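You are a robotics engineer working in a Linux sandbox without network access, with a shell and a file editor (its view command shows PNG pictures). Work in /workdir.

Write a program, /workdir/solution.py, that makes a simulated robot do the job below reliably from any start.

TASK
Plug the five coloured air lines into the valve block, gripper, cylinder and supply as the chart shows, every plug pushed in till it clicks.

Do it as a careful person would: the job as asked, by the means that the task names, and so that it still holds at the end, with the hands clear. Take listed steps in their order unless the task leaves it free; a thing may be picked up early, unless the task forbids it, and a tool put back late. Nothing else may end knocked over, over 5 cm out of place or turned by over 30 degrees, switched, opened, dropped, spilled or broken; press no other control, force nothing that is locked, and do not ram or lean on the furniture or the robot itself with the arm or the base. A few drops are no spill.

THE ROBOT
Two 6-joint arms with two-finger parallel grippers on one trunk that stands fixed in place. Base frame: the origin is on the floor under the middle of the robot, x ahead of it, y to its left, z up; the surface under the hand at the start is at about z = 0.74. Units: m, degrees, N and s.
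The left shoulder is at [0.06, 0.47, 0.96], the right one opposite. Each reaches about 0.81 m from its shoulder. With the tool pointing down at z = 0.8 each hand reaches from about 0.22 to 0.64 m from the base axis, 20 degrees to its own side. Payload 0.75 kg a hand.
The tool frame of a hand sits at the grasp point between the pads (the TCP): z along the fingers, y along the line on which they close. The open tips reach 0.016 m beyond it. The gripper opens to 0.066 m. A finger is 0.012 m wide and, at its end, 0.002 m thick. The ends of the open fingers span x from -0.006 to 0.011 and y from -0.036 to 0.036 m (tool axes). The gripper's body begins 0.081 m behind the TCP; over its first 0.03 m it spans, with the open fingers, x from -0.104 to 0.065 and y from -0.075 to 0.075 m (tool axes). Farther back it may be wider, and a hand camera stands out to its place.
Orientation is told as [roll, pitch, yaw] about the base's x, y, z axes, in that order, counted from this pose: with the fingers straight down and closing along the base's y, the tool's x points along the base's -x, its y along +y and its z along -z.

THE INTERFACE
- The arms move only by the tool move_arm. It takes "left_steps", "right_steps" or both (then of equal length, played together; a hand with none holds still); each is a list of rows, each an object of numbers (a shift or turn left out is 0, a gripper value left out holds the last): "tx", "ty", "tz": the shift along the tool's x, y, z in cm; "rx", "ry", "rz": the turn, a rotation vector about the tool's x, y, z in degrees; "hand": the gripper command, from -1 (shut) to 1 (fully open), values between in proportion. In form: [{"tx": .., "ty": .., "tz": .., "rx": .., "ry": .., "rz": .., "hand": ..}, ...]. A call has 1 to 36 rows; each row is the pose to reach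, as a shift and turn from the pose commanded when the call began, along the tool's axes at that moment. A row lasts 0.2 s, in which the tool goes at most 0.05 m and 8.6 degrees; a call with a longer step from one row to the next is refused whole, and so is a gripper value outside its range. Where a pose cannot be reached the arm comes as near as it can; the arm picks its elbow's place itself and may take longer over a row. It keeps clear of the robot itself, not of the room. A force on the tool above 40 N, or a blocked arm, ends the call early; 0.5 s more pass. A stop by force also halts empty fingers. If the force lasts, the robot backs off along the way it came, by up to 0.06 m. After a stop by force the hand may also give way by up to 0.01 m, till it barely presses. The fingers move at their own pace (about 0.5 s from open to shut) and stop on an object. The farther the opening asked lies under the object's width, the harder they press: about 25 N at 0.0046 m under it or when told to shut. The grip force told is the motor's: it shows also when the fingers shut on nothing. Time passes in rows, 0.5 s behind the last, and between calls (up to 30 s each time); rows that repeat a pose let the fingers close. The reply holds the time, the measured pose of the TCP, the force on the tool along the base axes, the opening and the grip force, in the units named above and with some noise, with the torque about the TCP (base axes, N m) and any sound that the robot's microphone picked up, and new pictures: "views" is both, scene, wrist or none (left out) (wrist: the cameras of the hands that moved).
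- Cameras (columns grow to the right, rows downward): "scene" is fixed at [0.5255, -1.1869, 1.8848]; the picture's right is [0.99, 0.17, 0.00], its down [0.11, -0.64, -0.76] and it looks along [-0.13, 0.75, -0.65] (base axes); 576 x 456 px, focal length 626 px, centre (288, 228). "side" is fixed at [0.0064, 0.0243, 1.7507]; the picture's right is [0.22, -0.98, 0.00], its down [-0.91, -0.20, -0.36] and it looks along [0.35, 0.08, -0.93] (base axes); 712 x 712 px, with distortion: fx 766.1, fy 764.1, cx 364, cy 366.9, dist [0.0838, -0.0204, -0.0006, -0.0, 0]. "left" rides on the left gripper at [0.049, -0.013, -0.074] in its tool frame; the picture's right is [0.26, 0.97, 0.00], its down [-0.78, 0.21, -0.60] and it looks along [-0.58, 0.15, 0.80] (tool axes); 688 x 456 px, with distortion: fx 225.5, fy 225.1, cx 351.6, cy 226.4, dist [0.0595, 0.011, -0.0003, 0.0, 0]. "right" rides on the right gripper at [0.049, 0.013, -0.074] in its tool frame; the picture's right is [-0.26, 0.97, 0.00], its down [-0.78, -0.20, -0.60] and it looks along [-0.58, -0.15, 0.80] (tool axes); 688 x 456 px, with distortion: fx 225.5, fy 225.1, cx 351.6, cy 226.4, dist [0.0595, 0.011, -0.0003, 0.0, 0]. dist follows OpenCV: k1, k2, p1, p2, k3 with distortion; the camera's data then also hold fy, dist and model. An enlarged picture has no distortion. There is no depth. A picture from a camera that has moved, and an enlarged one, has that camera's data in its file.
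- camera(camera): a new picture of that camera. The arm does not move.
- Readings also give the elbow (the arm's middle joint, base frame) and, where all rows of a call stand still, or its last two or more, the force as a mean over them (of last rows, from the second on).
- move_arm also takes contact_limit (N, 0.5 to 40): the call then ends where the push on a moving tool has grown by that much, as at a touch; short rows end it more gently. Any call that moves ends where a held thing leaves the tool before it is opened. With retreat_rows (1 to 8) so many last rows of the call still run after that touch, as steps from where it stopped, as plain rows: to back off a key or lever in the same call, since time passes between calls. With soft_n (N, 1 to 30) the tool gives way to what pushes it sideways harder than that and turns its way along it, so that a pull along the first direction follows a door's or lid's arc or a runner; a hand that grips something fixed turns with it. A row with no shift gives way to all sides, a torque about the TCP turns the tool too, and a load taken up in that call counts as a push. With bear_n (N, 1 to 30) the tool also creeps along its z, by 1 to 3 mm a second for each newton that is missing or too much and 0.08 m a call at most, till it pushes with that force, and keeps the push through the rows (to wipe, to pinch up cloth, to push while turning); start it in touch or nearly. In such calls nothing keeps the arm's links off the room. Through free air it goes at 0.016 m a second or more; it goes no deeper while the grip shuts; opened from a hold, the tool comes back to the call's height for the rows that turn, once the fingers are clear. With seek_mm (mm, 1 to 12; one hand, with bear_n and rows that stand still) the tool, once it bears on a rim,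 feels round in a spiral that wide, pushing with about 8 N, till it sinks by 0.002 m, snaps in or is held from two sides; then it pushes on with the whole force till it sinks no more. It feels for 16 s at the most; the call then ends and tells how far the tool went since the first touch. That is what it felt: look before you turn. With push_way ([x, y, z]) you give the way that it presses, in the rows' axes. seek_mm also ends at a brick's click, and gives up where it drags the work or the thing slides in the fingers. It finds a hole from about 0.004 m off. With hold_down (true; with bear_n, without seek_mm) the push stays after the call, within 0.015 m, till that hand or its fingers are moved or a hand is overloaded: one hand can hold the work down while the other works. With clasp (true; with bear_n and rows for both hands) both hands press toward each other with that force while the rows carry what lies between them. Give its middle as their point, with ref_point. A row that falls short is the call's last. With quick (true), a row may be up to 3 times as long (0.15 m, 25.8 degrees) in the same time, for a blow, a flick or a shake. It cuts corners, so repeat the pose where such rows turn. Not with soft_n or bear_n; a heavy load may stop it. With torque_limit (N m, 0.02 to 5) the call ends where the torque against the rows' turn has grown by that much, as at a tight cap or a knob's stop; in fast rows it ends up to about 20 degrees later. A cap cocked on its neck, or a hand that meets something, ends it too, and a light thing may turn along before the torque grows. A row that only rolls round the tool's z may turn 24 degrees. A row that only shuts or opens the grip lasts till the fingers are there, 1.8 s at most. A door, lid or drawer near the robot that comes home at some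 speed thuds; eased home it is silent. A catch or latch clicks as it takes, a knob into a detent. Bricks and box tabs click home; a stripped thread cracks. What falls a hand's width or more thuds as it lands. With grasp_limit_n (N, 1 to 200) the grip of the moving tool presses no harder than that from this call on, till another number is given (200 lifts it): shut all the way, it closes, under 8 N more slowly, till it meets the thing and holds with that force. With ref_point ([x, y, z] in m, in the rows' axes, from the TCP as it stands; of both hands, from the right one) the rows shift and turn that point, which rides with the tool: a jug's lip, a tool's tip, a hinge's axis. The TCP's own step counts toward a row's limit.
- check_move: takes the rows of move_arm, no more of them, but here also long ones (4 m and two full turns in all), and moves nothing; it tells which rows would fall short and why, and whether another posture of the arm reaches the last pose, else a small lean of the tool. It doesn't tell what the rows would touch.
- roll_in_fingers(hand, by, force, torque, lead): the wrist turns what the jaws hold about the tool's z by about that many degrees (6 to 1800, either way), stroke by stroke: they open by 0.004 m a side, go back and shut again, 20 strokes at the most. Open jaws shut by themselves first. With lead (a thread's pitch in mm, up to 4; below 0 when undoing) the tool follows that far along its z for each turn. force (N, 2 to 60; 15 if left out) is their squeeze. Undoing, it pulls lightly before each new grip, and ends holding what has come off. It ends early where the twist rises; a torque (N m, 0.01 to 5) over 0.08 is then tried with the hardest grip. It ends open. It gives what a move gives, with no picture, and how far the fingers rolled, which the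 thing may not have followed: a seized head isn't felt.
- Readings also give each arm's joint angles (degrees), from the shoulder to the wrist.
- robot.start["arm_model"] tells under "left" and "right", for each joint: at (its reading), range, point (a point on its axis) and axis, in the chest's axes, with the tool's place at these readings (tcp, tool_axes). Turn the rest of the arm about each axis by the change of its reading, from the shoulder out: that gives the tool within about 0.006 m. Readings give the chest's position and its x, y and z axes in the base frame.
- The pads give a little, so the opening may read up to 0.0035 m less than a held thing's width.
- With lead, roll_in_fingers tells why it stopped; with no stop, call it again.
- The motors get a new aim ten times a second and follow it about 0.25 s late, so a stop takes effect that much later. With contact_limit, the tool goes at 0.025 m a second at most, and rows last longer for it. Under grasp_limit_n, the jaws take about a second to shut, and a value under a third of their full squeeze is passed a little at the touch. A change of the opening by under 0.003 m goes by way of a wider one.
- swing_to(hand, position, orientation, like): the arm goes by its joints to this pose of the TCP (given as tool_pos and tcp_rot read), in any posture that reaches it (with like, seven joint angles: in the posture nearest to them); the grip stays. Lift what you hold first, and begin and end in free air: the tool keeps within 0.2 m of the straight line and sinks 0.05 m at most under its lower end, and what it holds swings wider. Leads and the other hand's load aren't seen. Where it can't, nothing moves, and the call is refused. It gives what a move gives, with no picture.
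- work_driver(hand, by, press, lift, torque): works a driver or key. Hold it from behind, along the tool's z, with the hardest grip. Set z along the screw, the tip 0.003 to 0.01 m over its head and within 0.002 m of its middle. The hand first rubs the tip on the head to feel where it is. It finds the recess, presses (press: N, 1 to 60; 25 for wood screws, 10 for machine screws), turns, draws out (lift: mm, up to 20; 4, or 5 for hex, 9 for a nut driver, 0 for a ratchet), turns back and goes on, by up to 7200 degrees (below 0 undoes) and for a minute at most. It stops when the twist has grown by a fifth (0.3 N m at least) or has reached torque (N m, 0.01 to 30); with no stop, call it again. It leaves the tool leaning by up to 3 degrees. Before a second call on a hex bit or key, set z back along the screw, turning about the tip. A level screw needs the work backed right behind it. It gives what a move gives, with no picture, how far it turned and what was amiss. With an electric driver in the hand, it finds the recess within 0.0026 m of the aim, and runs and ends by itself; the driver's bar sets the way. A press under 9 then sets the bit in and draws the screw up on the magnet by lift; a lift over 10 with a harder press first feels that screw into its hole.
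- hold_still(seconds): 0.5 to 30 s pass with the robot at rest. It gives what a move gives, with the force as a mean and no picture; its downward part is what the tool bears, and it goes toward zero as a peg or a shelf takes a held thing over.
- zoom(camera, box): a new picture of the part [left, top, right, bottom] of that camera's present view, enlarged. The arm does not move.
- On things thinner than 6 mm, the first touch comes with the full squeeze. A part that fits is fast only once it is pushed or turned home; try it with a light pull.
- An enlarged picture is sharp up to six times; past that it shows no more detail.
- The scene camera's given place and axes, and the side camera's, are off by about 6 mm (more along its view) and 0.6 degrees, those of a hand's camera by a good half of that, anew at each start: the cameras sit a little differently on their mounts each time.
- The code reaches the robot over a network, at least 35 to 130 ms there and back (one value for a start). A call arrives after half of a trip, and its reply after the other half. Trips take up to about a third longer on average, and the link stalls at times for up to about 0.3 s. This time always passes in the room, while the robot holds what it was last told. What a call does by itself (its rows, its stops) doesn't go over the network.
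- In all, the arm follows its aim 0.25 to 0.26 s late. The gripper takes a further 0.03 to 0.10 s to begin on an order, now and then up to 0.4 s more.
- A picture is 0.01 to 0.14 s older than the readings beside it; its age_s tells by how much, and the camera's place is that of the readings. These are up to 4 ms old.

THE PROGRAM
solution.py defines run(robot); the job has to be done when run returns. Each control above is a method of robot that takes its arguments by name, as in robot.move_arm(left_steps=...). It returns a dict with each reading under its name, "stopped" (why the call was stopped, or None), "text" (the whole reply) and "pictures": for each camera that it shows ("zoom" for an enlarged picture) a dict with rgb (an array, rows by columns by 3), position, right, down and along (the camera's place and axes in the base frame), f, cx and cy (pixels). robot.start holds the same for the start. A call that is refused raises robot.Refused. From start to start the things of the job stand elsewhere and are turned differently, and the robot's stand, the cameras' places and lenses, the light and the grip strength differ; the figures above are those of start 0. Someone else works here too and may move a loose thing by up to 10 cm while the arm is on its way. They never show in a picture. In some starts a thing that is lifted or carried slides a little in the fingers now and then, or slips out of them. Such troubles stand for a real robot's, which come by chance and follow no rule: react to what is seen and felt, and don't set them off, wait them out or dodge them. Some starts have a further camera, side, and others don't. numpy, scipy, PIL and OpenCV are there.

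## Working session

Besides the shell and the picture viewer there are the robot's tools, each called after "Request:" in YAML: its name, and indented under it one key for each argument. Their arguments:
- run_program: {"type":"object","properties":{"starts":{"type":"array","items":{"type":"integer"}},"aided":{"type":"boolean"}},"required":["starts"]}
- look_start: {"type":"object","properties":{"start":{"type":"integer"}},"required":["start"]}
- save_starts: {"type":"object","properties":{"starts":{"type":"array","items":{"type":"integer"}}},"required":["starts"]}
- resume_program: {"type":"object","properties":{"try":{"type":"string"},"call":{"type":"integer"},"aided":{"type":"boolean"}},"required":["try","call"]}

Start 0 reads:
time_s: 0.0
left_tool_pos: [0.3429, 0.304, 1.0433]
left_tcp_rot: [0.4, 0.7, -0.1]
left_ft_force: [0.5, -0.5, -0.4]
left_ft_torque: [-0.03, -0.02, -0.03]
left_width: 0.066
left_finger_force: 0.0
left_joint angles: [30.4, -5.3, 0.0, 99.4, 0.1, 86.8, 30.2]
left_elbow: [0.087, 0.4535, 1.2635]
right_tool_pos: [0.3507, -0.0364, 1.0213]
right_tcp_rot: [-0.8, 0.5, 0.3]
right_ft_force: [0.7, 1.4, 0.0]
right_ft_torque: [-0.06, 0.02, 0.03]
right_width: 0.0657
right_finger_force: 0.1
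right_joint angles: [56.2, 38.1, 0.0, 40.0, 0.0, 102.9, 55.8]
right_elbow: [0.1902, -0.2771, 1.1564]
chest position: [-0.0001, -0.0001, 0.9602]
chest axes: [[1.0, 0.0, 0.0], [0.0, 1.0, 0.0], [0.0, 0.0, 1.0]]
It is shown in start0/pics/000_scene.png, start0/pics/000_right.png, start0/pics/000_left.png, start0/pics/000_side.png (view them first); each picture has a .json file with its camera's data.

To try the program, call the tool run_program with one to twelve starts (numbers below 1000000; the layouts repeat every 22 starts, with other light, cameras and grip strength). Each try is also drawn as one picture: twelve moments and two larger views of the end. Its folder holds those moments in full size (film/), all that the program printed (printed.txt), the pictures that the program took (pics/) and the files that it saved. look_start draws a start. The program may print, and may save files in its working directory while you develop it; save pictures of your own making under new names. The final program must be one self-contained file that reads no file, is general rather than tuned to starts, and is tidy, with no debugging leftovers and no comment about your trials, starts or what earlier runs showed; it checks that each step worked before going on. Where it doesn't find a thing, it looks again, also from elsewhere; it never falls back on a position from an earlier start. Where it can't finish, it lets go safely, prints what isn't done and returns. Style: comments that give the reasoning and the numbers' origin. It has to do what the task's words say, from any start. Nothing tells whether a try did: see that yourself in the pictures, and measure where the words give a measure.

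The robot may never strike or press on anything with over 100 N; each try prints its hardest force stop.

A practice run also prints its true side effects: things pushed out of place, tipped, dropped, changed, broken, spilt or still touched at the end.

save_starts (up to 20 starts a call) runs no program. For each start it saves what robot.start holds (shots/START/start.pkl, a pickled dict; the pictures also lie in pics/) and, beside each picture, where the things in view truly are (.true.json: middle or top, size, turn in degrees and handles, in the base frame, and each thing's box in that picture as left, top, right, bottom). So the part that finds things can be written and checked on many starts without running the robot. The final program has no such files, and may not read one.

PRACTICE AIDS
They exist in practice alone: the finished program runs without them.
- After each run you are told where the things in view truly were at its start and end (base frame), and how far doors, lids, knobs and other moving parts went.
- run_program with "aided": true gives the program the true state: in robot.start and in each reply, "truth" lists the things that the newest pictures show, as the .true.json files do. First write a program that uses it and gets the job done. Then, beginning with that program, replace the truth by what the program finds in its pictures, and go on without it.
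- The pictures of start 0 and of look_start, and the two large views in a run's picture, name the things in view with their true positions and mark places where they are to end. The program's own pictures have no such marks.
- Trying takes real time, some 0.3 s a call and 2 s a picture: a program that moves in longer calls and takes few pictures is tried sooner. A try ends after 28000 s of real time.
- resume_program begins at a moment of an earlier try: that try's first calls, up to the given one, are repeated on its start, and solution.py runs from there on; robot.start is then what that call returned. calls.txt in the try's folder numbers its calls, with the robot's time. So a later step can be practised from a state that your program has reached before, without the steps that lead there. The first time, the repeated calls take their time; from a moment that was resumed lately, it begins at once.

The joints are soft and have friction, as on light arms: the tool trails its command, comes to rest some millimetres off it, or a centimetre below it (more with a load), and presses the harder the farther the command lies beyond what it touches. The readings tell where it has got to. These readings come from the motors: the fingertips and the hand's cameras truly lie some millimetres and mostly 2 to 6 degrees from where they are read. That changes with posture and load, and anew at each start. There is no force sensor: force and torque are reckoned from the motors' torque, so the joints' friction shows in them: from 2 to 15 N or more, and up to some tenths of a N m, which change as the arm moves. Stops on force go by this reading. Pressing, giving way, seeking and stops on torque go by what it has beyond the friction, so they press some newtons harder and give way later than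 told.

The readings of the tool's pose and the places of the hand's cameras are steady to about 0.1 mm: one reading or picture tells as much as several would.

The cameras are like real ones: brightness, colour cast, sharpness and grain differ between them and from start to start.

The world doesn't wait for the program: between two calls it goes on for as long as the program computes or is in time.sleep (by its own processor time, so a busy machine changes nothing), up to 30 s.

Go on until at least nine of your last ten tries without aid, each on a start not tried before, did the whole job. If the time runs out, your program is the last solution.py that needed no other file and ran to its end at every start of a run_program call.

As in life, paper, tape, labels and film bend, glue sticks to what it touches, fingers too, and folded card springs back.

```bash
cd /workdir; ls -laR . | head -60; cat start0/pics/*.json; nproc; free -g; python3 -V
```

```text
.:
total 16
drwxr-xr-x  4 agent agent 4096 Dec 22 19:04 .
drwxr-xr-x 22 root  root  4096 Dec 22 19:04 ..
drwxr-xr-x  2 agent agent 4096 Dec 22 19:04 pics
drwxr-xr-x  3 agent agent 4096 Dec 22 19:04 start0

./pics:
total 8
drwxr-xr-x 2 agent agent 4096 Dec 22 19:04 .
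drwxr-xr-x 4 agent agent 4096 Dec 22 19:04 ..

./start0:
total 12
drwxr-xr-x 3 agent agent 4096 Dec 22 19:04 .
drwxr-xr-x 4 agent agent 4096 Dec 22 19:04 ..
drwxr-xr-x 2 agent agent 4096 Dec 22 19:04 pics

./start0/pics:
total 1872
drwxr-xr-x 2 agent agent   4096 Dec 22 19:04 .
drwxr-xr-x 3 agent agent   4096 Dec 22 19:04 ..
-rw-r--r-- 1 agent agent    271 Jan  1  1970 000_left.json
-rw-r--r-- 1 agent agent 428446 Jan  1  1970 000_left.png
-rw-r--r-- 1 agent agent    273 Jan  1  1970 000_right.json
-rw-r--r-- 1 agent agent 428621 Jan  1  1970 000_right.png
-rw-r--r-- 1 agent agent    196 Jan  1  1970 000_scene.json
-rw-r--r-- 1 agent agent 365804 Jan  1  1970 000_scene.png
-rw-r--r-- 1 agent agent    274 Jan  1  1970 000_side.json
-rw-r--r-- 1 agent agent 659603 Jan  1  1970 000_side.png
{"position": [0.2949, 0.2891, 1.1167], "right": [-0.2527, 0.9675, 0.0083], "down": [0.7839, 0.1998, 0.5878], "along": [0.5671, 0.155, -0.8089], "f": 225.5, "cx": 351.6, "cy": 226.4, "fy": 225.1, "dist": [0.0595, 0.011, -0.0003, 0.0, 0], "model": "radial", "age_s": 0.114}{"position": [0.303, -0.0225, 1.0953], "right": [0.2506, 0.9679, -0.0175], "down": [0.7821, -0.1918, 0.593], "along": [0.5706, -0.1623, -0.8051], "f": 225.5, "cx": 351.6, "cy": 226.4, "fy": 225.1, "dist": [0.0595, 0.011, -0.0003, 0.0, 0], "model": "radial", "age_s": 0.118}{"position": [0.5255, -1.1869, 1.8848], "right": [0.9862, 0.1653, 0.0], "down": [0.107, -0.6383, -0.7623], "along": [-0.126, 0.7518, -0.6472], "f": 626.4, "cx": 288.0, "cy": 228.0, "age_s": 0.108}{"position": [0.0064, 0.0243, 1.7507], "right": [0.218, -0.9759, 0.0], "down": [-0.9102, -0.2033, -0.3608], "along": [0.3521, 0.0787, -0.9326], "f": 766.1, "cx": 364.0, "cy": 366.9, "fy": 764.1, "dist": [0.0838, -0.0204, -0.0006, -0.0, 0], "model": "radial", "age_s":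 0.128}2
               total        used        free      shared  buff/cache   available
Mem:               3           0           3           0           0           3
Swap:              0           0           0
Python 3.13.15
```

View /workdir/start0/pics/000_scene.png

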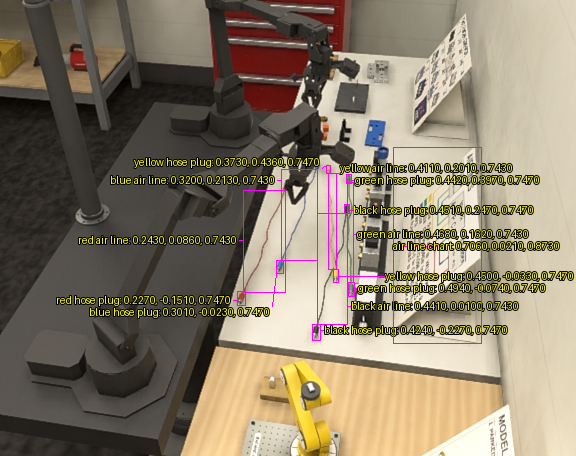

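View /workdir/start0/pics/000_side.png

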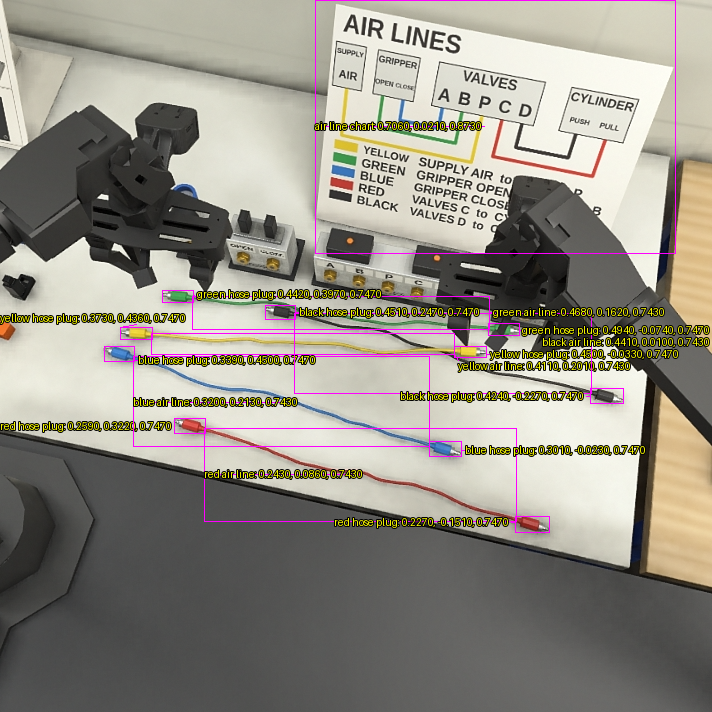

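View /workdir/start0/pics/000_left.png

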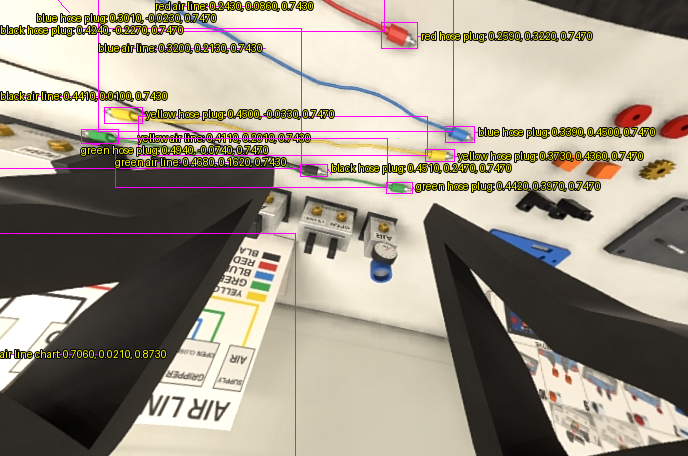

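View /workdir/start0/pics/000_right.png

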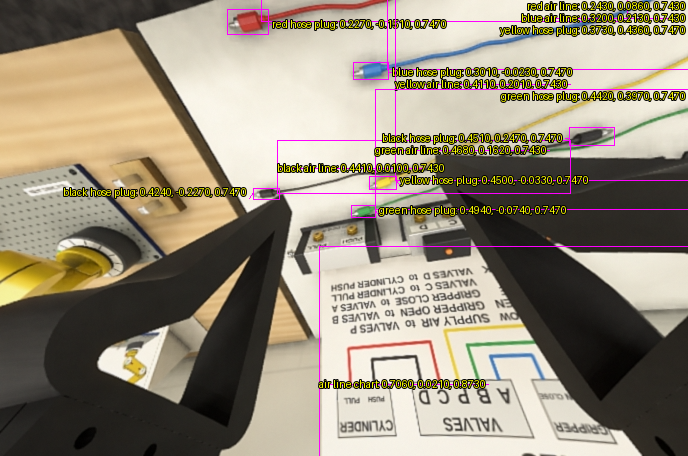

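Request:
save_starts:
  starts: [0,1,2,3,4,5,6,7,8,9,10,11,12,13,14,15,16,17,18,19]

```text
shots/0: start.pkl, pics/000_scene.true.json, pics/000_right.true.json, pics/000_left.true.json, pics/000_side.true.json
shots/1: start.pkl, pics/000_scene.true.json, pics/000_right.true.json, pics/000_left.true.json, pics/000_side.true.json
shots/2: start.pkl, pics/000_scene.true.json, pics/000_right.true.json, pics/000_left.true.json, pics/000_side.true.json
shots/3: start.pkl, pics/000_scene.true.json, pics/000_right.true.json, pics/000_left.true.json, pics/000_side.true.json
shots/4: start.pkl, pics/000_scene.true.json, pics/000_right.true.json, pics/000_left.true.json, pics/000_side.true.json
shots/5: start.pkl, pics/000_scene.true.json, pics/000_right.true.json, pics/000_left.true.json, pics/000_side.true.json
shots/6: start.pkl, pics/000_scene.true.json, pics/000_right.true.json, pics/000_left.true.json, pics/000_side.true.json
shots/7: start.pkl, pics/000_scene.true.json, pics/000_right.true.json, pics/000_left.true.json, pics/000_side.true.json
shots/8: start.pkl, pics/000_scene.true.json, pics/000_right.true.json, pics/000_left.true.json, pics/000_side.true.json
shots/9: start.pkl, pics/000_scene.true.json, pics/000_right.true.json, pics/000_left.true.json, pics/000_side.true.json
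shots/10: start.pkl, pics/000_scene.true.json, pics/000_right.true.json, pics/000_left.true.json, pics/000_side.true.json
shots/11: start.pkl, pics/000_scene.true.json, pics/000_right.true.json, pics/000_left.true.json, pics/000_side.true.json
shots/12: start.pkl, pics/000_scene.true.json, pics/000_right.true.json, pics/000_left.true.json, pics/000_side.true.json
shots/13: start.pkl, pics/000_scene.true.json, pics/000_right.true.json, pics/000_left.true.json, pics/000_side.true.json
shots/14: start.pkl, pics/000_scene.true.json, pics/000_right.true.json, pics/000_left.true.json, pics/000_side.true.json
shots/15: start.pkl, pics/000_scene.true.json, pics/000_right.true.json, pics/000_left.true.json, pics/000_side.true.json
shots/16: start.pkl, pics/000_scene.true.json, pics/000_right.true.json, pics/000_left.true.json, pics/000_side.true.json
shots/17: start.pkl, pics/000_scene.true.json, pics/000_right.true.json, pics/000_left.true.json, pics/000_side.true.json
shots/18: start.pkl, pics/000_scene.true.json, pics/000_right.true.json, pics/000_left.true.json, pics/000_side.true.json
shots/19: start.pkl, pics/000_scene.true.json, pics/000_right.true.json, pics/000_left.true.json, pics/000_side.true.json
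```

Request:
save_starts:
  starts: [20,21,22,23,24,25]

```text
shots/20: start.pkl, pics/000_scene.true.json, pics/000_right.true.json, pics/000_left.true.json, pics/000_side.true.json
shots/21: start.pkl, pics/000_scene.true.json, pics/000_right.true.json, pics/000_left.true.json, pics/000_side.true.json
shots/22: start.pkl, pics/000_scene.true.json, pics/000_right.true.json, pics/000_left.true.json, pics/000_side.true.json
shots/23: start.pkl, pics/000_scene.true.json, pics/000_right.true.json, pics/000_left.true.json, pics/000_side.true.json
shots/24: start.pkl, pics/000_scene.true.json, pics/000_right.true.json, pics/000_left.true.json, pics/000_side.true.json
shots/25: start.pkl, pics/000_scene.true.json, pics/000_right.true.json, pics/000_left.true.json, pics/000_side.true.json
```

```bash
cd /workdir; ls shots/0 shots/0/pics; cat shots/0/pics/000_side.true.json; echo; python3 -c "
import pickle
d=pickle.load(open('shots/0/start.pkl','rb'))
for k,v in d.items():
    if k=='pictures':
        for c,p in v.items():
            print(c,{a:(b.shape if a=='rgb' else b) for a,b in p.items()})
    else: print(k,repr(v))
"; pip list 2>/dev/null; which gcc g++ cc
```

```text
shots/0:
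pics
start.pkl

shots/0/pics:
000_left.json
000_left.png
000_left.true.json
000_right.json
000_right.png
000_right.true.json
000_scene.json
000_scene.png
000_scene.true.json
000_side.json
000_side.png
000_side.true.json
{"time_s": 0.0, "things": [{"name": "red air line", "centre": [0.243, 0.086, 0.743], "corners": [[0.229, -0.13, 0.747], [0.229, -0.13, 0.747], [0.258, 0.301, 0.747], [0.258, 0.301, 0.747]], "top_z": 0.747, "box": [204, 428, 516, 521]}, {"name": "red hose plug", "centre": [0.259, 0.322, 0.747], "size": [0.014, 0.014, 0.045], "yaw": -13.0, "tilt": 90, "foot_top_z": [0.74, 0.754], "box": [174, 418, 205, 433]}, {"name": "red hose plug", "centre": [0.227, -0.151, 0.747], "size": [0.014, 0.014, 0.045], "yaw": -12.0, "tilt": 90, "foot_top_z": [0.74, 0.754], "box": [515, 516, 549, 532]}, {"name": "blue air line", "centre": [0.32, 0.213, 0.743], "corners": [[0.303, -0.002, 0.747], [0.303, -0.002, 0.747], [0.337, 0.429, 0.747], [0.337, 0.429, 0.747]], "top_z": 0.747, "box": [133, 356, 429, 446]}, {"name": "blue hose plug", "centre": [0.339, 0.45, 0.747], "size": [0.014, 0.014, 0.045], "yaw": -12.0, "tilt": 90, "foot_top_z": [0.74, 0.754], "box": [104, 346, 134, 361]}, {"name": "blue hose plug", "centre": [0.301, -0.023, 0.747], "size": [0.014, 0.014, 0.045], "yaw": -13.0, "tilt": 90, "foot_top_z": [0.74, 0.754], "box": [429, 441, 461, 456]}, {"name": "yellow air line", "centre": [0.411, 0.201, 0.743], "corners": [[0.376, 0.415, 0.747], [0.447, -0.012, 0.747], [0.447, -0.012, 0.747], [0.376, 0.415, 0.747]], "top_z": 0.747, "box": [151, 333, 454, 354]}, {"name": "yellow hose plug", "centre": [0.373, 0.436, 0.747], "size": [0.014, 0.014, 0.045], "yaw": 4.0, "tilt": 90, "foot_top_z": [0.74, 0.754], "box": [120, 327, 152, 339]}, {"name": "yellow hose plug", "centre": [0.45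, -0.033, 0.747], "size": [0.014, 0.014, 0.045], "yaw": 5.0, "tilt": 90, "foot_top_z": [0.74, 0.754], "box": [454, 346, 486, 357]}, {"name": "black air line", "centre": [0.441, 0.01, 0.743], "corners": [[0.426, -0.205, 0.747], [0.426, -0.205, 0.747], [0.452, 0.226, 0.747], [0.452, 0.226, 0.747]], "top_z": 0.747, "box": [294, 313, 591, 393]}, {"name": "black hose plug", "centre": [0.451, 0.247, 0.747], "size": [0.014, 0.014, 0.045], "yaw": -6.0, "tilt": 90, "foot_top_z": [0.74, 0.754], "box": [265, 305, 295, 319]}, {"name": "black hose plug", "centre": [0.424, -0.227, 0.747], "size": [0.014, 0.014, 0.045], "yaw": -11.0, "tilt": 90, "foot_top_z": [0.74, 0.754], "box": [590, 388, 623, 403]}, {"name": "green air line", "centre": [0.468, 0.162, 0.743], "corners": [[0.445, 0.376, 0.747], [0.492, -0.053, 0.747], [0.492, -0.053, 0.747], [0.445, 0.376, 0.747]], "top_z": 0.747, "box": [192, 296, 489, 329]}, {"name": "green hose plug", "centre": [0.442, 0.397, 0.747], "size": [0.014, 0.014, 0.045], "yaw": -3.0, "tilt": 90, "foot_top_z": [0.74, 0.754], "box": [162, 290, 193, 302]}, {"name": "green hose plug", "centre": [0.494, -0.074, 0.747], "size": [0.014, 0.014, 0.045], "yaw": -2.0, "tilt": 90, "foot_top_z": [0.74, 0.754], "box": [488, 323, 519, 335]}, {"name": "air line chart", "centre": [0.706, 0.021, 0.873], "size": [0.42, 0.193, 0.265], "yaw": -91.0, "tilt": 0, "foot_top_z": [0.74, 1.005], "box": [315, 0, 675, 253]}]}
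stopped None
text 'time_s: 0.0\nleft_tool_pos: [0.3429, 0.304, 1.0433]\nleft_tcp_rot: [0.4, 0.7, -0.1]\nleft_ft_force: [0.5, -0.5, -0.4]\nleft_ft_torque: [-0.03, -0.02, -0.03]\nleft_width: 0.066\nleft_finger_force: 0.0\nleft_joint angles: [30.4, -5.3, 0.0, 99.4, 0.1, 86.8, 30.2]\nleft_elbow: [0.087, 0.4535, 1.2635]\nright_tool_pos: [0.3507, -0.0364, 1.0213]\nright_tcp_rot: [-0.8, 0.5, 0.3]\nright_ft_force: [0.7, 1.4, 0.0]\nright_ft_torque: [-0.06, 0.02, 0.03]\nright_width: 0.0657\nright_finger_force: 0.1\nright_joint angles: [56.2, 38.1, 0.0, 40.0, 0.0, 102.9, 55.8]\nright_elbow: [0.1902, -0.2771, 1.1564]\nchest position: [-0.0001, -0.0001, 0.9602]\nchest axes: [[1.0, 0.0, 0.0], [0.0, 1.0, 0.0], [0.0, 0.0, 1.0]]'
time_s 0.0
left_tool_pos [0.3429, 0.304, 1.0433]
left_tcp_rot [0.4, 0.7, -0.1]
left_ft_force [0.5, -0.5, -0.4]
left_ft_torque [-0.03, -0.02, -0.03]
left_width 0.066
left_finger_force 0.0
left_joint angles [30.4, -5.3, 0.0, 99.4, 0.1, 86.8, 30.2]
left_elbow [0.087, 0.4535, 1.2635]
right_tool_pos [0.3507, -0.0364, 1.0213]
right_tcp_rot [-0.8, 0.5, 0.3]
right_ft_force [0.7, 1.4, 0.0]
right_ft_torque [-0.06, 0.02, 0.03]
right_width 0.0657
right_finger_force 0.1
right_joint angles [56.2, 38.1, 0.0, 40.0, 0.0, 102.9, 55.8]
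right_elbow [0.1902, -0.2771, 1.1564]
chest position [-0.0001, -0.0001, 0.9602]
chest axes [[1.0, 0.0, 0.0], [0.0, 1.0, 0.0], [0.0, 0.0, 1.0]]
scene {'position': array([ 0.5255, -1.1869,  1.8848]), 'right': array([0.9862, 0.1653, 0.    ]), 'down': array([ 0.107 , -0.6383, -0.7623]), 'along': array([-0.126 ,  0.7518, -0.6472]), 'f': 626.4, 'cx': 288.0, 'cy': 228.0, 'age_s': 0.108, 'rgb': (456, 576, 3)}
right {'position': array([ 0.303 , -0.0225,  1.0953]), 'right': array([ 0.2506,  0.9679, -0.0175]), 'down': array([ 0.7821, -0.1918,  0.593 ]), 'along': array([ 0.5706, -0.1623, -0.8051]), 'f': 225.5, 'cx': 351.6, 'cy': 226.4, 'fy': 225.1, 'dist': array([ 0.0595,  0.011 , -0.0003,  0.    ,  0.    ]), 'model': 'radial', 'age_s': 0.118, 'rgb': (456, 688, 3)}
left {'position': array([0.2949, 0.2891, 1.1167]), 'right': array([-0.2527,  0.9675,  0.0083]), 'down': array([0.7839, 0.1998, 0.5878]), 'along': array([ 0.5671,  0.155 , -0.8089]), 'f': 225.5, 'cx': 351.6, 'cy': 226.4, 'fy': 225.1, 'dist': array([ 0.0595,  0.011 , -0.0003,  0.    ,  0.    ]), 'model': 'radial', 'age_s': 0.114, 'rgb': (456, 688, 3)}
side {'position': array([0.0064, 0.0243, 1.7507]), 'right': array([ 0.218 , -0.9759,  0.    ]), 'down': array([-0.9102, -0.2033, -0.3608]), 'along': array([ 0.3521,  0.0787, -0.9326]), 'f': 766.1, 'cx': 364.0, 'cy': 366.9, 'fy': 764.1, 'dist': array([ 0.0838, -0.0204, -0.0006, -0.    ,  0.    ]), 'model': 'radial', 'age_s': 0.128, 'rgb': (712, 712, 3)}
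arm_model {'left': {'at': [30.37, -5.32, 0.0, 99.37, 0.07, 86.79, 30.19], 'range': [[-175.0, 175.0], [-104.0, 70.0], [0.0, 0.0], [2.0, 178.0], [-175.0, 175.0], [-105.0, 126.0], [-175.0, 175.0]], 'point': [[0.06, 0.47, -0.048], [0.06, 0.47, 0.0], [0.06, 0.47, 0.0], [0.0872, 0.4541, 0.3042], [0.2593, 0.3532, 0.2901], [0.3454, 0.3028, 0.283], [0.344, 0.3034, 0.1783]], 'axis': [[0.0, 0.0, -1.0], [0.5056, 0.8628, 0.0], [0.0, 0.0, 0.0], [0.5056, 0.8628, 0.0], [-0.8606, 0.5043, 0.0706], [0.5055, 0.8628, -0.0013], [0.0133, -0.0063, 0.9999]], 'slides': [False, False, False, False, False, False, False], 'tcp': [0.3428, 0.304, 0.0833], 'tool_axes': [[-0.9999, 0.0023, 0.0125], [0.0023, 1.0, 0.0063], [-0.0125, 0.0063, -0.9999]]}, 'right': {'at': [56.17, 38.1, 0.0, 40.03, 0.0, 102.86, 55.78], 'range': [[-175.0, 175.0], [-104.0, 70.0], [0.0, 0.0], [2.0, 178.0], [-175.0, 175.0], [-105.0, 126.0], [-175.0, 175.0]], 'point': [[0.06, -0.47, -0.0481], [0.06, -0.47, 0.0], [0.06, -0.47, 0.0], [0.1891, -0.2773, 0.1994], [0.2981, -0.1147, 0.2405], [0.3526, -0.0334, 0.2611], [0.3516, -0.0349, 0.1563]], 'axis': [[0.0, 0.0, 1.0], [-0.8307, 0.5567, 0.0], [0.0, 0.0, 0.0], [-0.8307, 0.5567, 0.0], [0.5448, 0.813, 0.2057], [-0.8307, 0.5567, -0.0001], [-0.0096, -0.0144, -0.9999]], 'slides': [False, False, False, False, False, False, False], 'tcp': [0.3507, -0.0363, 0.0613], 'tool_axes': [[-0.9999, -0.006, 0.0088], [-0.0062, 0.9999, -0.0143], [-0.0088, -0.0143, -0.9999]]}}which: no gcc in (/usr/local/sbin:/usr/local/bin:/usr/sbin:/usr/bin:/sbin:/bin)
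which: no g++ in (/usr/local/sbin:/usr/local/bin:/usr/sbin:/usr/bin:/sbin:/bin)
which: no cc in (/usr/local/sbin:/usr/local/bin:/usr/sbin:/usr/bin:/sbin:/bin)
```

```bash
cd /workdir; mkdir -p dev v; cat > dev/mont.py <<'E'
import pickle,numpy as np,cv2,sys
def load(s): return pickle.load(open(f'/workdir/shots/{s}/start.pkl','rb'))
if __name__=='__main__':
  for g in range(0,24,6):
    ims=[]
    for s in range(g,g+6):
        d=load(s); p=d['pictures']
        im=p['side']['rgb'].copy() if 'side' in p else np.zeros((712,712,3),np.uint8)
        print(s,list(p),im.shape,np.round(p['side']['position'],2),p['side']['f'],np.round(p['scene']['position'],2), d['chest position'])
        im=cv2.resize(im,(660,660))
        cv2.putText(im,str(s),(10,40),0,1.2,(255,0,0),2)
        ims.append(im)
    cv2.imwrite(f'/workdir/v/side{g}.png',np.vstack([np.hstack(ims[:3]),np.hstack(ims[3:])])[...,::-1])
E
python3 dev/mont.py
```

```text
0 ['scene', 'right', 'left', 'side'] (712, 712, 3) [0.01 0.02 1.75] 766.1 [ 0.53 -1.19  1.88] [-0.0001, -0.0001, 0.9602]
1 ['scene', 'right', 'left', 'side'] (712, 712, 3) [ 0.51 -0.22  2.15] 960.9 [ 0.03 -0.52  1.65] [-0.0, 0.0001, 0.96]
2 ['scene', 'right', 'left', 'side'] (712, 712, 3) [ 0.17 -0.13  1.75] 795.7 [ 0.55 -0.56  1.45] [-0.0002, 0.0, 0.9598]
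3 ['scene', 'right', 'left', 'side'] (712, 712, 3) [0.16 0.01 1.78] 820.6 [ 0.02 -0.72  1.37] [-0.0001, 0.0, 0.9601]
4 ['scene', 'right', 'left', 'side'] (712, 712, 3) [0.5  0.13 1.81] 649.0 [-0.14  1.3   1.84] [-0.0, 0.0, 0.9601]
5 ['scene', 'right', 'left', 'side'] (712, 712, 3) [ 0.17 -0.07  1.79] 753.5 [0.41 0.71 1.55] [0.0, -0.0001, 0.96]
6 ['scene', 'right', 'left', 'side'] (712, 712, 3) [ 0.21 -0.02  1.79] 771.2 [ 0.12 -1.03  1.55] [0.0001, 0.0001, 0.9601]
7 ['scene', 'right', 'left', 'side'] (712, 712, 3) [-0.04 -0.06  2.11] 960.9 [0.2  0.66 1.39] [0.0001, -0.0002, 0.96]
8 ['scene', 'right', 'left', 'side'] (712, 712, 3) [ 0.47 -0.01  1.81] 689.2 [0.28 0.73 1.51] [-0.0, 0.0001, 0.9599]
9 ['scene', 'right', 'left', 'side'] (712, 712, 3) [ 0.14 -0.05  1.76] 754.1 [-0.26  0.98  2.16] [0.0001, -0.0001, 0.9601]
10 ['scene', 'right', 'left', 'side'] (712, 712, 3) [ 0.63 -0.03  1.72] 787.6 [ 0.18 -0.55  1.54] [-0.0001, -0.0001, 0.9599]
11 ['scene', 'right', 'left', 'side'] (712, 712, 3) [0.46 0.02 1.82] 760.8 [ 0.27 -0.73  1.4 ] [-0.0001, 0.0002, 0.96]
12 ['scene', 'right', 'left', 'side'] (712, 712, 3) [-0.07 -1.1   2.  ] 960.9 [ 0.38 -0.6   1.51] [0.0001, 0.0001, 0.9601]
13 ['scene', 'right', 'left', 'side'] (712, 712, 3) [0.26 0.34 1.73] 710.7 [ 0.34 -0.7   1.91] [-0.0001, 0.0, 0.96]
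14 ['scene', 'right', 'left', 'side'] (712, 712, 3) [0.14 0.07 1.8 ] 806.6 [0.19 0.7  1.46] [0.0, 0.0001, 0.96]
15 ['scene', 'right', 'left', 'side'] (712, 712, 3) [0.23 0.08 1.78] 756.9 [ 0.53 -0.44  1.57] [0.0001, 0.0001, 0.9599]
16 ['scene', 'right', 'left', 'side'] (712, 712, 3) [0.06 0.42 2.08] 960.9 [ 0.68 -0.35  1.61] [0.0, 0.0002, 0.9601]
17 ['scene', 'right', 'left', 'side'] (712, 712, 3) [0.08 0.08 2.11] 960.9 [0.05 0.72 1.35] [-0.0001, -0.0001, 0.9601]
18 ['scene', 'right', 'left', 'side'] (712, 712, 3) [ 0.12 -0.16  1.76] 762.7 [0.24 0.72 1.47] [0.0002, -0.0, 0.96]
19 ['scene', 'right', 'left', 'side'] (712, 712, 3) [0.11 0.41 2.14] 960.9 [0.3  0.84 1.45] [-0.0, 0.0001, 0.96]
20 ['scene', 'right', 'left', 'side'] (712, 712, 3) [0.57 0.14 1.79] 757.7 [ 0.23 -0.67  1.49] [0.0, 0.0002, 0.9598]
21 ['scene', 'right', 'left', 'side'] (712, 712, 3) [-0.01 -0.26  2.08] 960.9 [ 0.59 -0.49  1.59] [0.0, 0.0001, 0.96]
22 ['scene', 'right', 'left', 'side'] (712, 712, 3) [ 0.18 -0.19  1.75] 735.6 [0.17 0.78 1.48] [-0.0001, 0.0, 0.96]
23 ['scene', 'right', 'left', 'side'] (712, 712, 3) [ 0.05 -0.24  1.76] 765.8 [0.41 0.41 1.65] [0.0001, 0.0, 0.96]
```

View /workdir/v/side0.png

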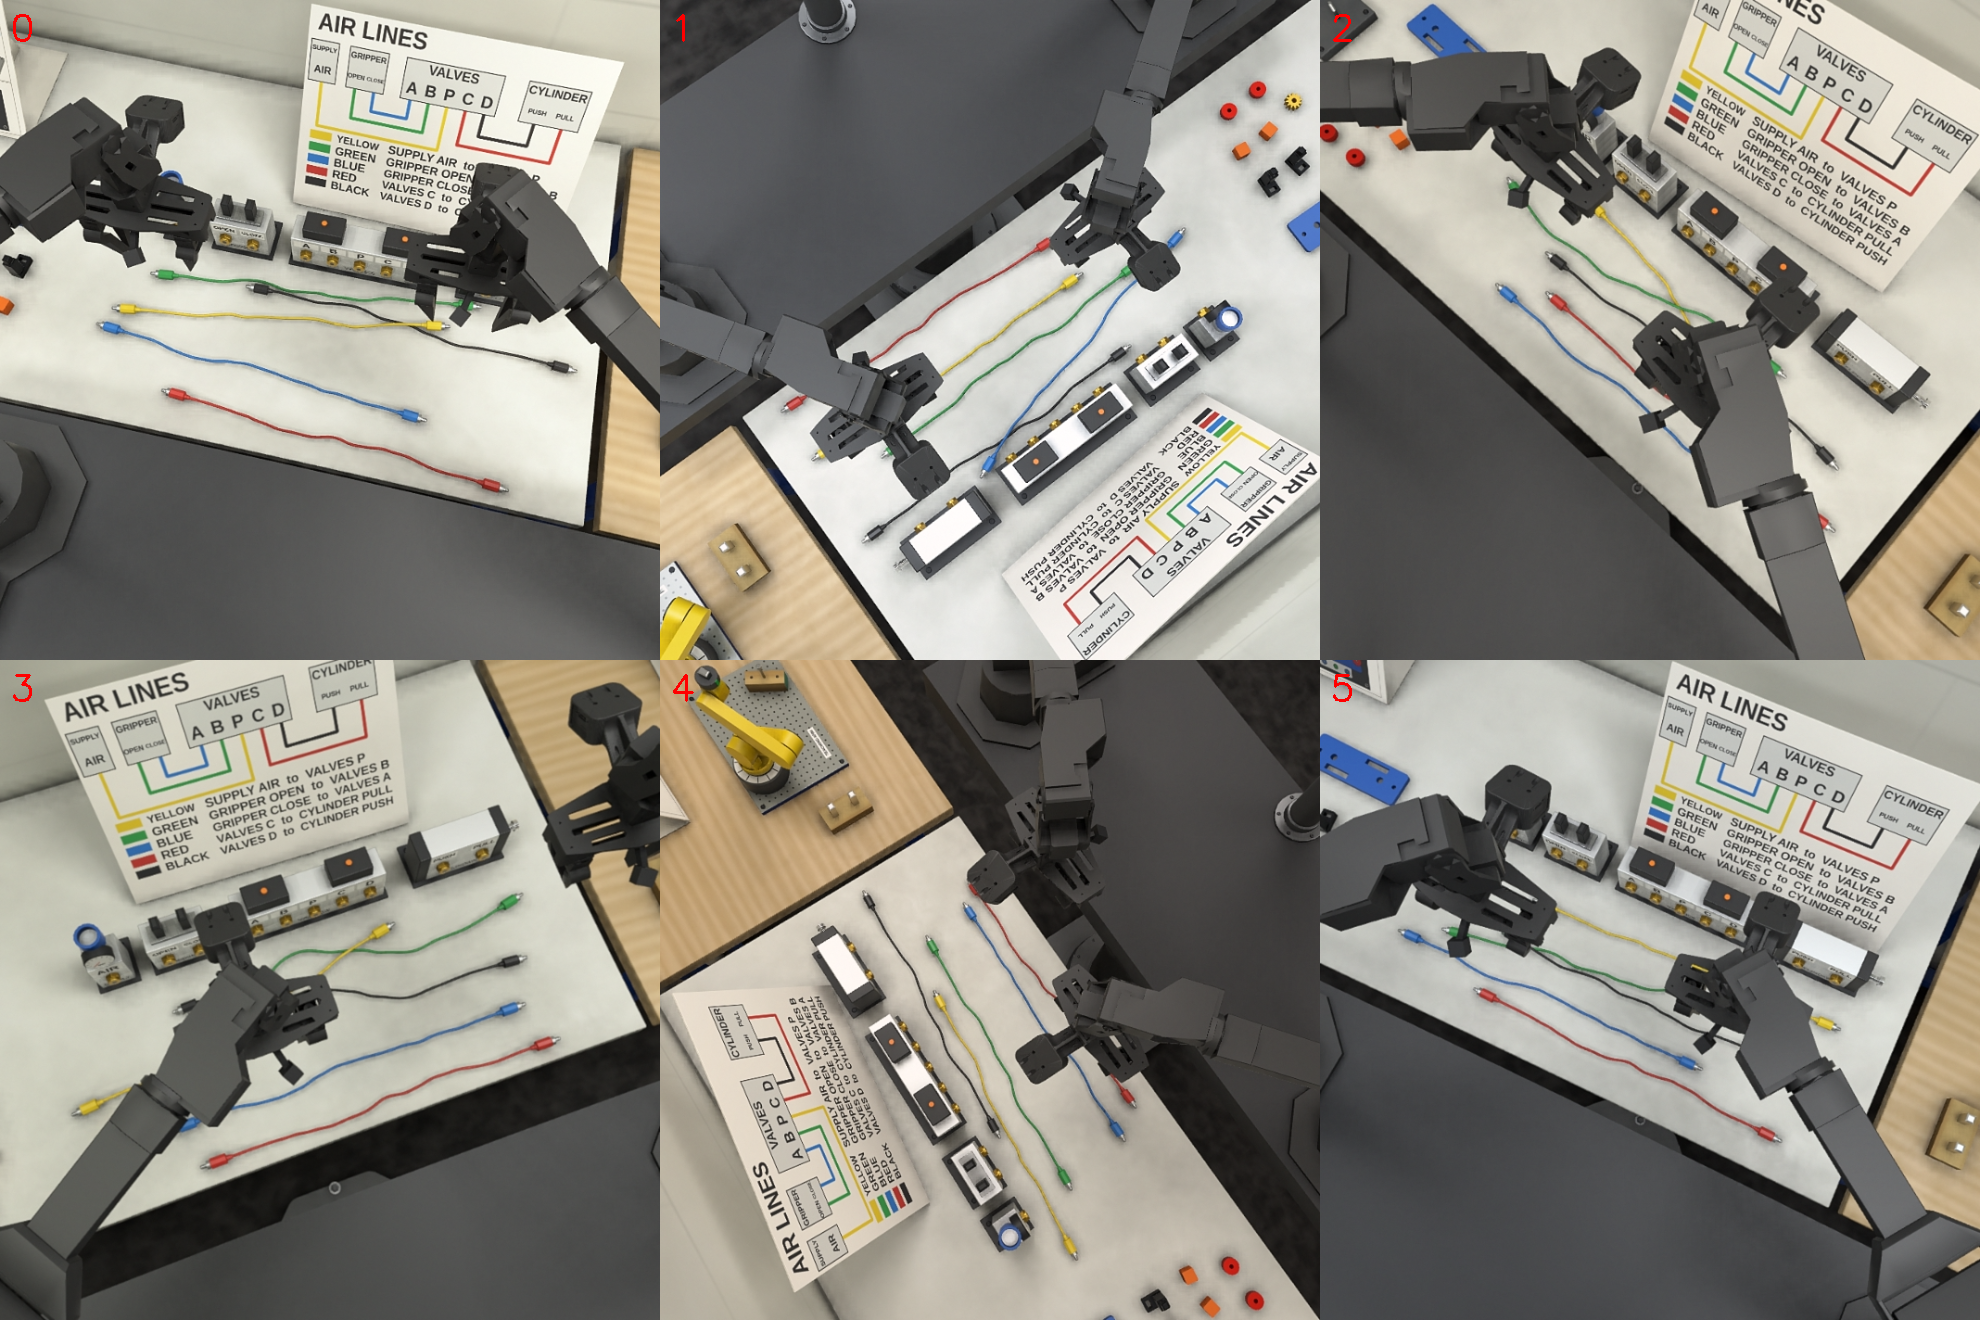

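View /workdir/v/side6.png

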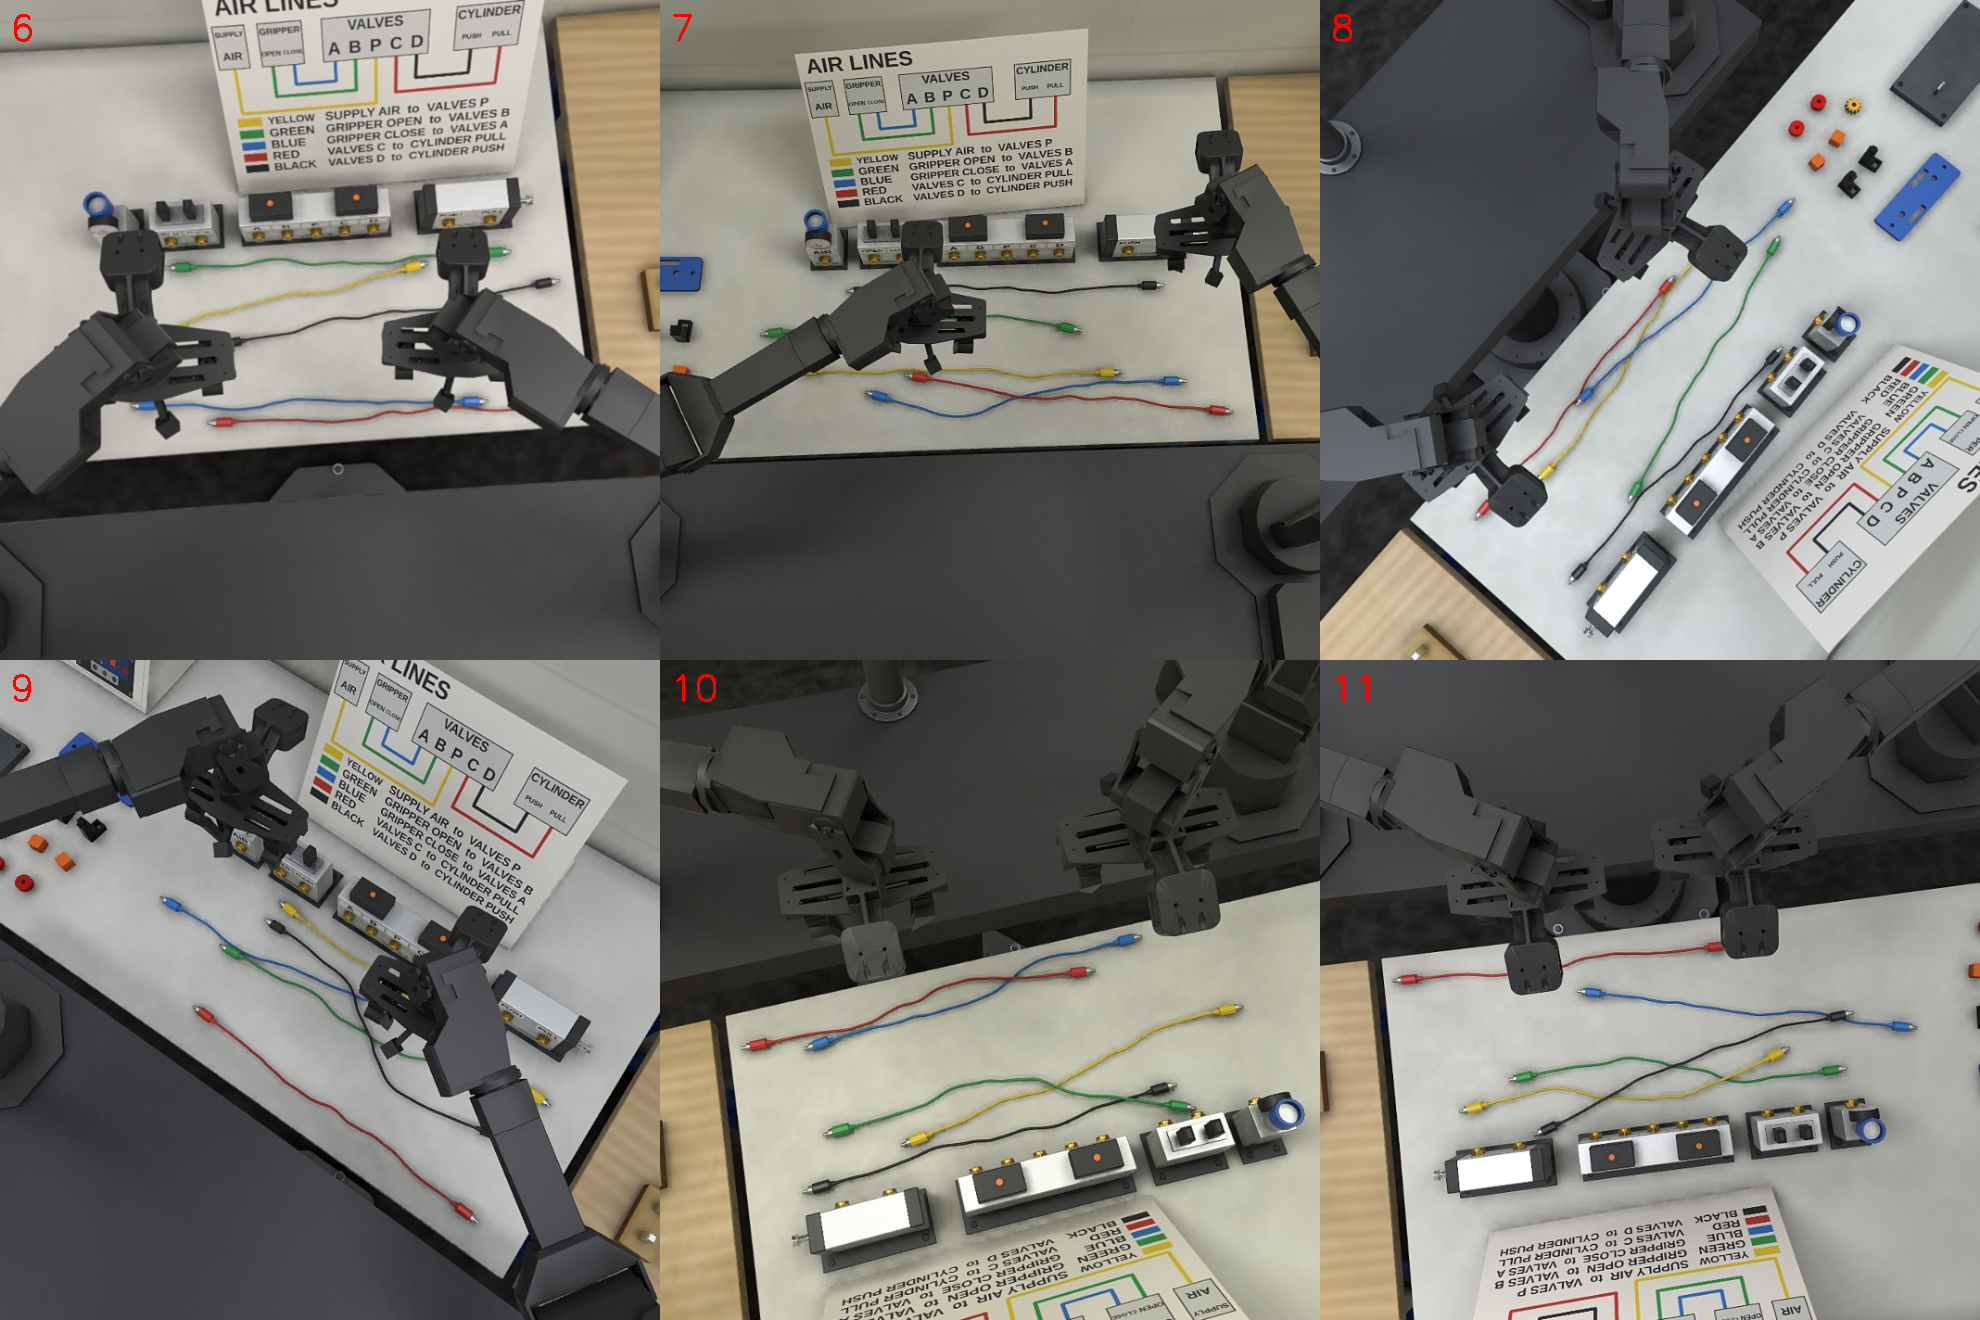

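```bash
cd /workdir; cat > dev/m2.py <<'E'
import sys; sys.path.insert(0,'/workdir/dev')
from mont import *
import json
ims=[]
for s in range(12,24):
    p=load(s)['pictures']; im=cv2.resize(p['side']['rgb'],(500,500),interpolation=cv2.INTER_AREA); cv2.putText(im,str(s),(10,40),0,1.2,(255,0,0),2); ims.append(im)
cv2.imwrite('v/a.png',np.vstack([np.hstack(ims[i:i+4]) for i in range(0,12,4)])[...,::-1])
ims=[]
for s in range(0,24):
    p=load(s)['pictures']; im=cv2.resize(p['scene']['rgb'],(330,262),interpolation=cv2.INTER_AREA); cv2.putText(im,str(s),(10,40),0,1.2,(255,0,0),2); ims.append(im)
cv2.imwrite('v/b.png',np.vstack([np.hstack(ims[i:i+6]) for i in range(0,24,6)])[...,::-1])
for s in range(26):
    T={}
    for c in ['side','scene','left','right']:
        for t in json.load(open(f'shots/{s}/pics/000_{c}.true.json'))['things']:
            if 'air line' in t['name'] and 'chart' not in t['name']: continue
            T[(t['name'],tuple(t['centre']))]=t
    print(s,' '.join(f"{k[0][:3]}({k[1][0]:.2f},{k[1][1]:.2f},{k[1][2]*1000-747:.0f},{t.get('yaw'):.0f})" for k,t in sorted(T.items())))
    d=load(s)
    if s<4: print(d['left_tool_pos'],d['right_tool_pos'],d['arm_model']['left']['point'][1],{c:(p['f'],p['cx'],p['cy'],p.get('dist'),p['rgb'].shape) for c,p in d['pictures'].items()})
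E
python3 dev/m2.py; python3 -c "
import cv2,scipy,numpy;print(cv2.__version__,scipy.__version__,numpy.__version__)
import importlib
for m in ['torch','sklearn','skimage','mujoco','matplotlib','numba']:
    try: importlib.import_module(m); print(m,'yes')
    except Exception as e: print(m,'no')"
```

```text
0 air(0.71,0.02,126,-91) bla(0.42,-0.23,0,-11) bla(0.45,0.25,0,-6) blu(0.30,-0.02,0,-13) blu(0.34,0.45,0,-12) gre(0.44,0.40,0,-3) gre(0.49,-0.07,0,-2) red(0.23,-0.15,0,-12) red(0.26,0.32,0,-13) yel(0.37,0.44,0,4) yel(0.45,-0.03,0,5)
[0.3429, 0.304, 1.0433] [0.3507, -0.0364, 1.0213] [0.06, 0.47, 0.0] {'scene': (626.4, 288.0, 228.0, None, (456, 576, 3)), 'right': (225.5, 351.6, 226.4, array([ 0.0595,  0.011 , -0.0003,  0.    ,  0.    ]), (456, 688, 3)), 'left': (225.5, 351.6, 226.4, array([ 0.0595,  0.011 , -0.0003,  0.    ,  0.    ]), (456, 688, 3)), 'side': (766.1, 364.0, 366.9, array([ 0.0838, -0.0204, -0.0006, -0.    ,  0.    ]), (712, 712, 3))}
1 bla(0.47,-0.42,0,-6) bla(0.48,0.05,0,-9) blu(0.39,0.24,0,4) blu(0.49,-0.22,0,-67) fin(0.34,0.41,2,-100) gre(0.38,0.15,0,-8) gre(0.39,-0.32,0,-7) red(0.23,-0.40,0,-12) red(0.27,0.07,0,-13) yel(0.32,-0.41,0,-10) yel(0.34,0.07,0,-11)
[0.3423, 0.082, 0.9941] [0.376, -0.2816, 1.0824] [0.06, 0.47, 0.0] {'scene': (563.7, 288.0, 228.0, None, (456, 576, 3)), 'right': (225.5, 351.6, 226.4, array([ 0.0595,  0.011 , -0.0003,  0.    ,  0.    ]), (456, 688, 3)), 'left': (225.5, 351.6, 226.4, array([ 0.0595,  0.011 , -0.0003,  0.    ,  0.    ]), (456, 688, 3)), 'side': (960.9, 364.0, 366.9, array([ 0.0838, -0.0204, -0.0006, -0.    ,  0.    ]), (712, 712, 3))}
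2 air(0.71,0.09,126,-84) bla(0.36,0.25,0,-8) bla(0.40,-0.22,0,-14) blu(0.27,0.27,0,-7) blu(0.28,-0.20,0,-7) gre(0.40,0.38,0,-19) gre(0.45,-0.09,0,-3) red(0.31,0.21,0,-5) red(0.33,-0.26,0,1) yel(0.33,-0.18,0,168) yel(0.46,0.27,0,-6)
[0.3617, 0.2085, 1.0183] [0.2805, -0.0674, 1.0475] [0.06, 0.47, 0.0] {'scene': (569.4, 288.0, 228.0, None, (456, 576, 3)), 'right': (225.5, 351.6, 226.4, array([ 0.0595,  0.011 , -0.0003,  0.    ,  0.    ]), (456, 688, 3)), 'left': (225.5, 351.6, 226.4, array([ 0.0595,  0.011 , -0.0003,  0.    ,  0.    ]), (456, 688, 3)), 'side': (795.7, 364.0, 366.9, array([ 0.0838, -0.0204, -0.0006, -0.    ,  0.    ]), (712, 712, 3))}
4.12.0 1.16.1 2.3.5
torch no
sklearn no
skimage no
mujoco yes
matplotlib no
numba noTraceback (most recent call last):
  File "/workdir/dev/m2.py", line 18, in <module>
    print(s,' '.join(f"{k[0][:3]}({k[1][0]:.2f},{k[1][1]:.2f},{k[1][2]*1000-747:.0f},{t.get('yaw'):.0f})" for k,t in sorted(T.items())))
            ~~~~~~~~^^^^^^^^^^^^^^^^^^^^^^^^^^^^^^^^^^^^^^^^^^^^^^^^^^^^^^^^^^^^^^^^^^^^^^^^^^^^^^^^^^^^^^^^^^^^^^^^^^^^^^^^^^^^^^^^^^^
  File "/workdir/dev/m2.py", line 18, in <genexpr>
    print(s,' '.join(f"{k[0][:3]}({k[1][0]:.2f},{k[1][1]:.2f},{k[1][2]*1000-747:.0f},{t.get('yaw'):.0f})" for k,t in sorted(T.items())))
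                                                                                     ^^^^^^^^^^^^^^^^^^
TypeError: unsupported format string passed to NoneType.__format__
```

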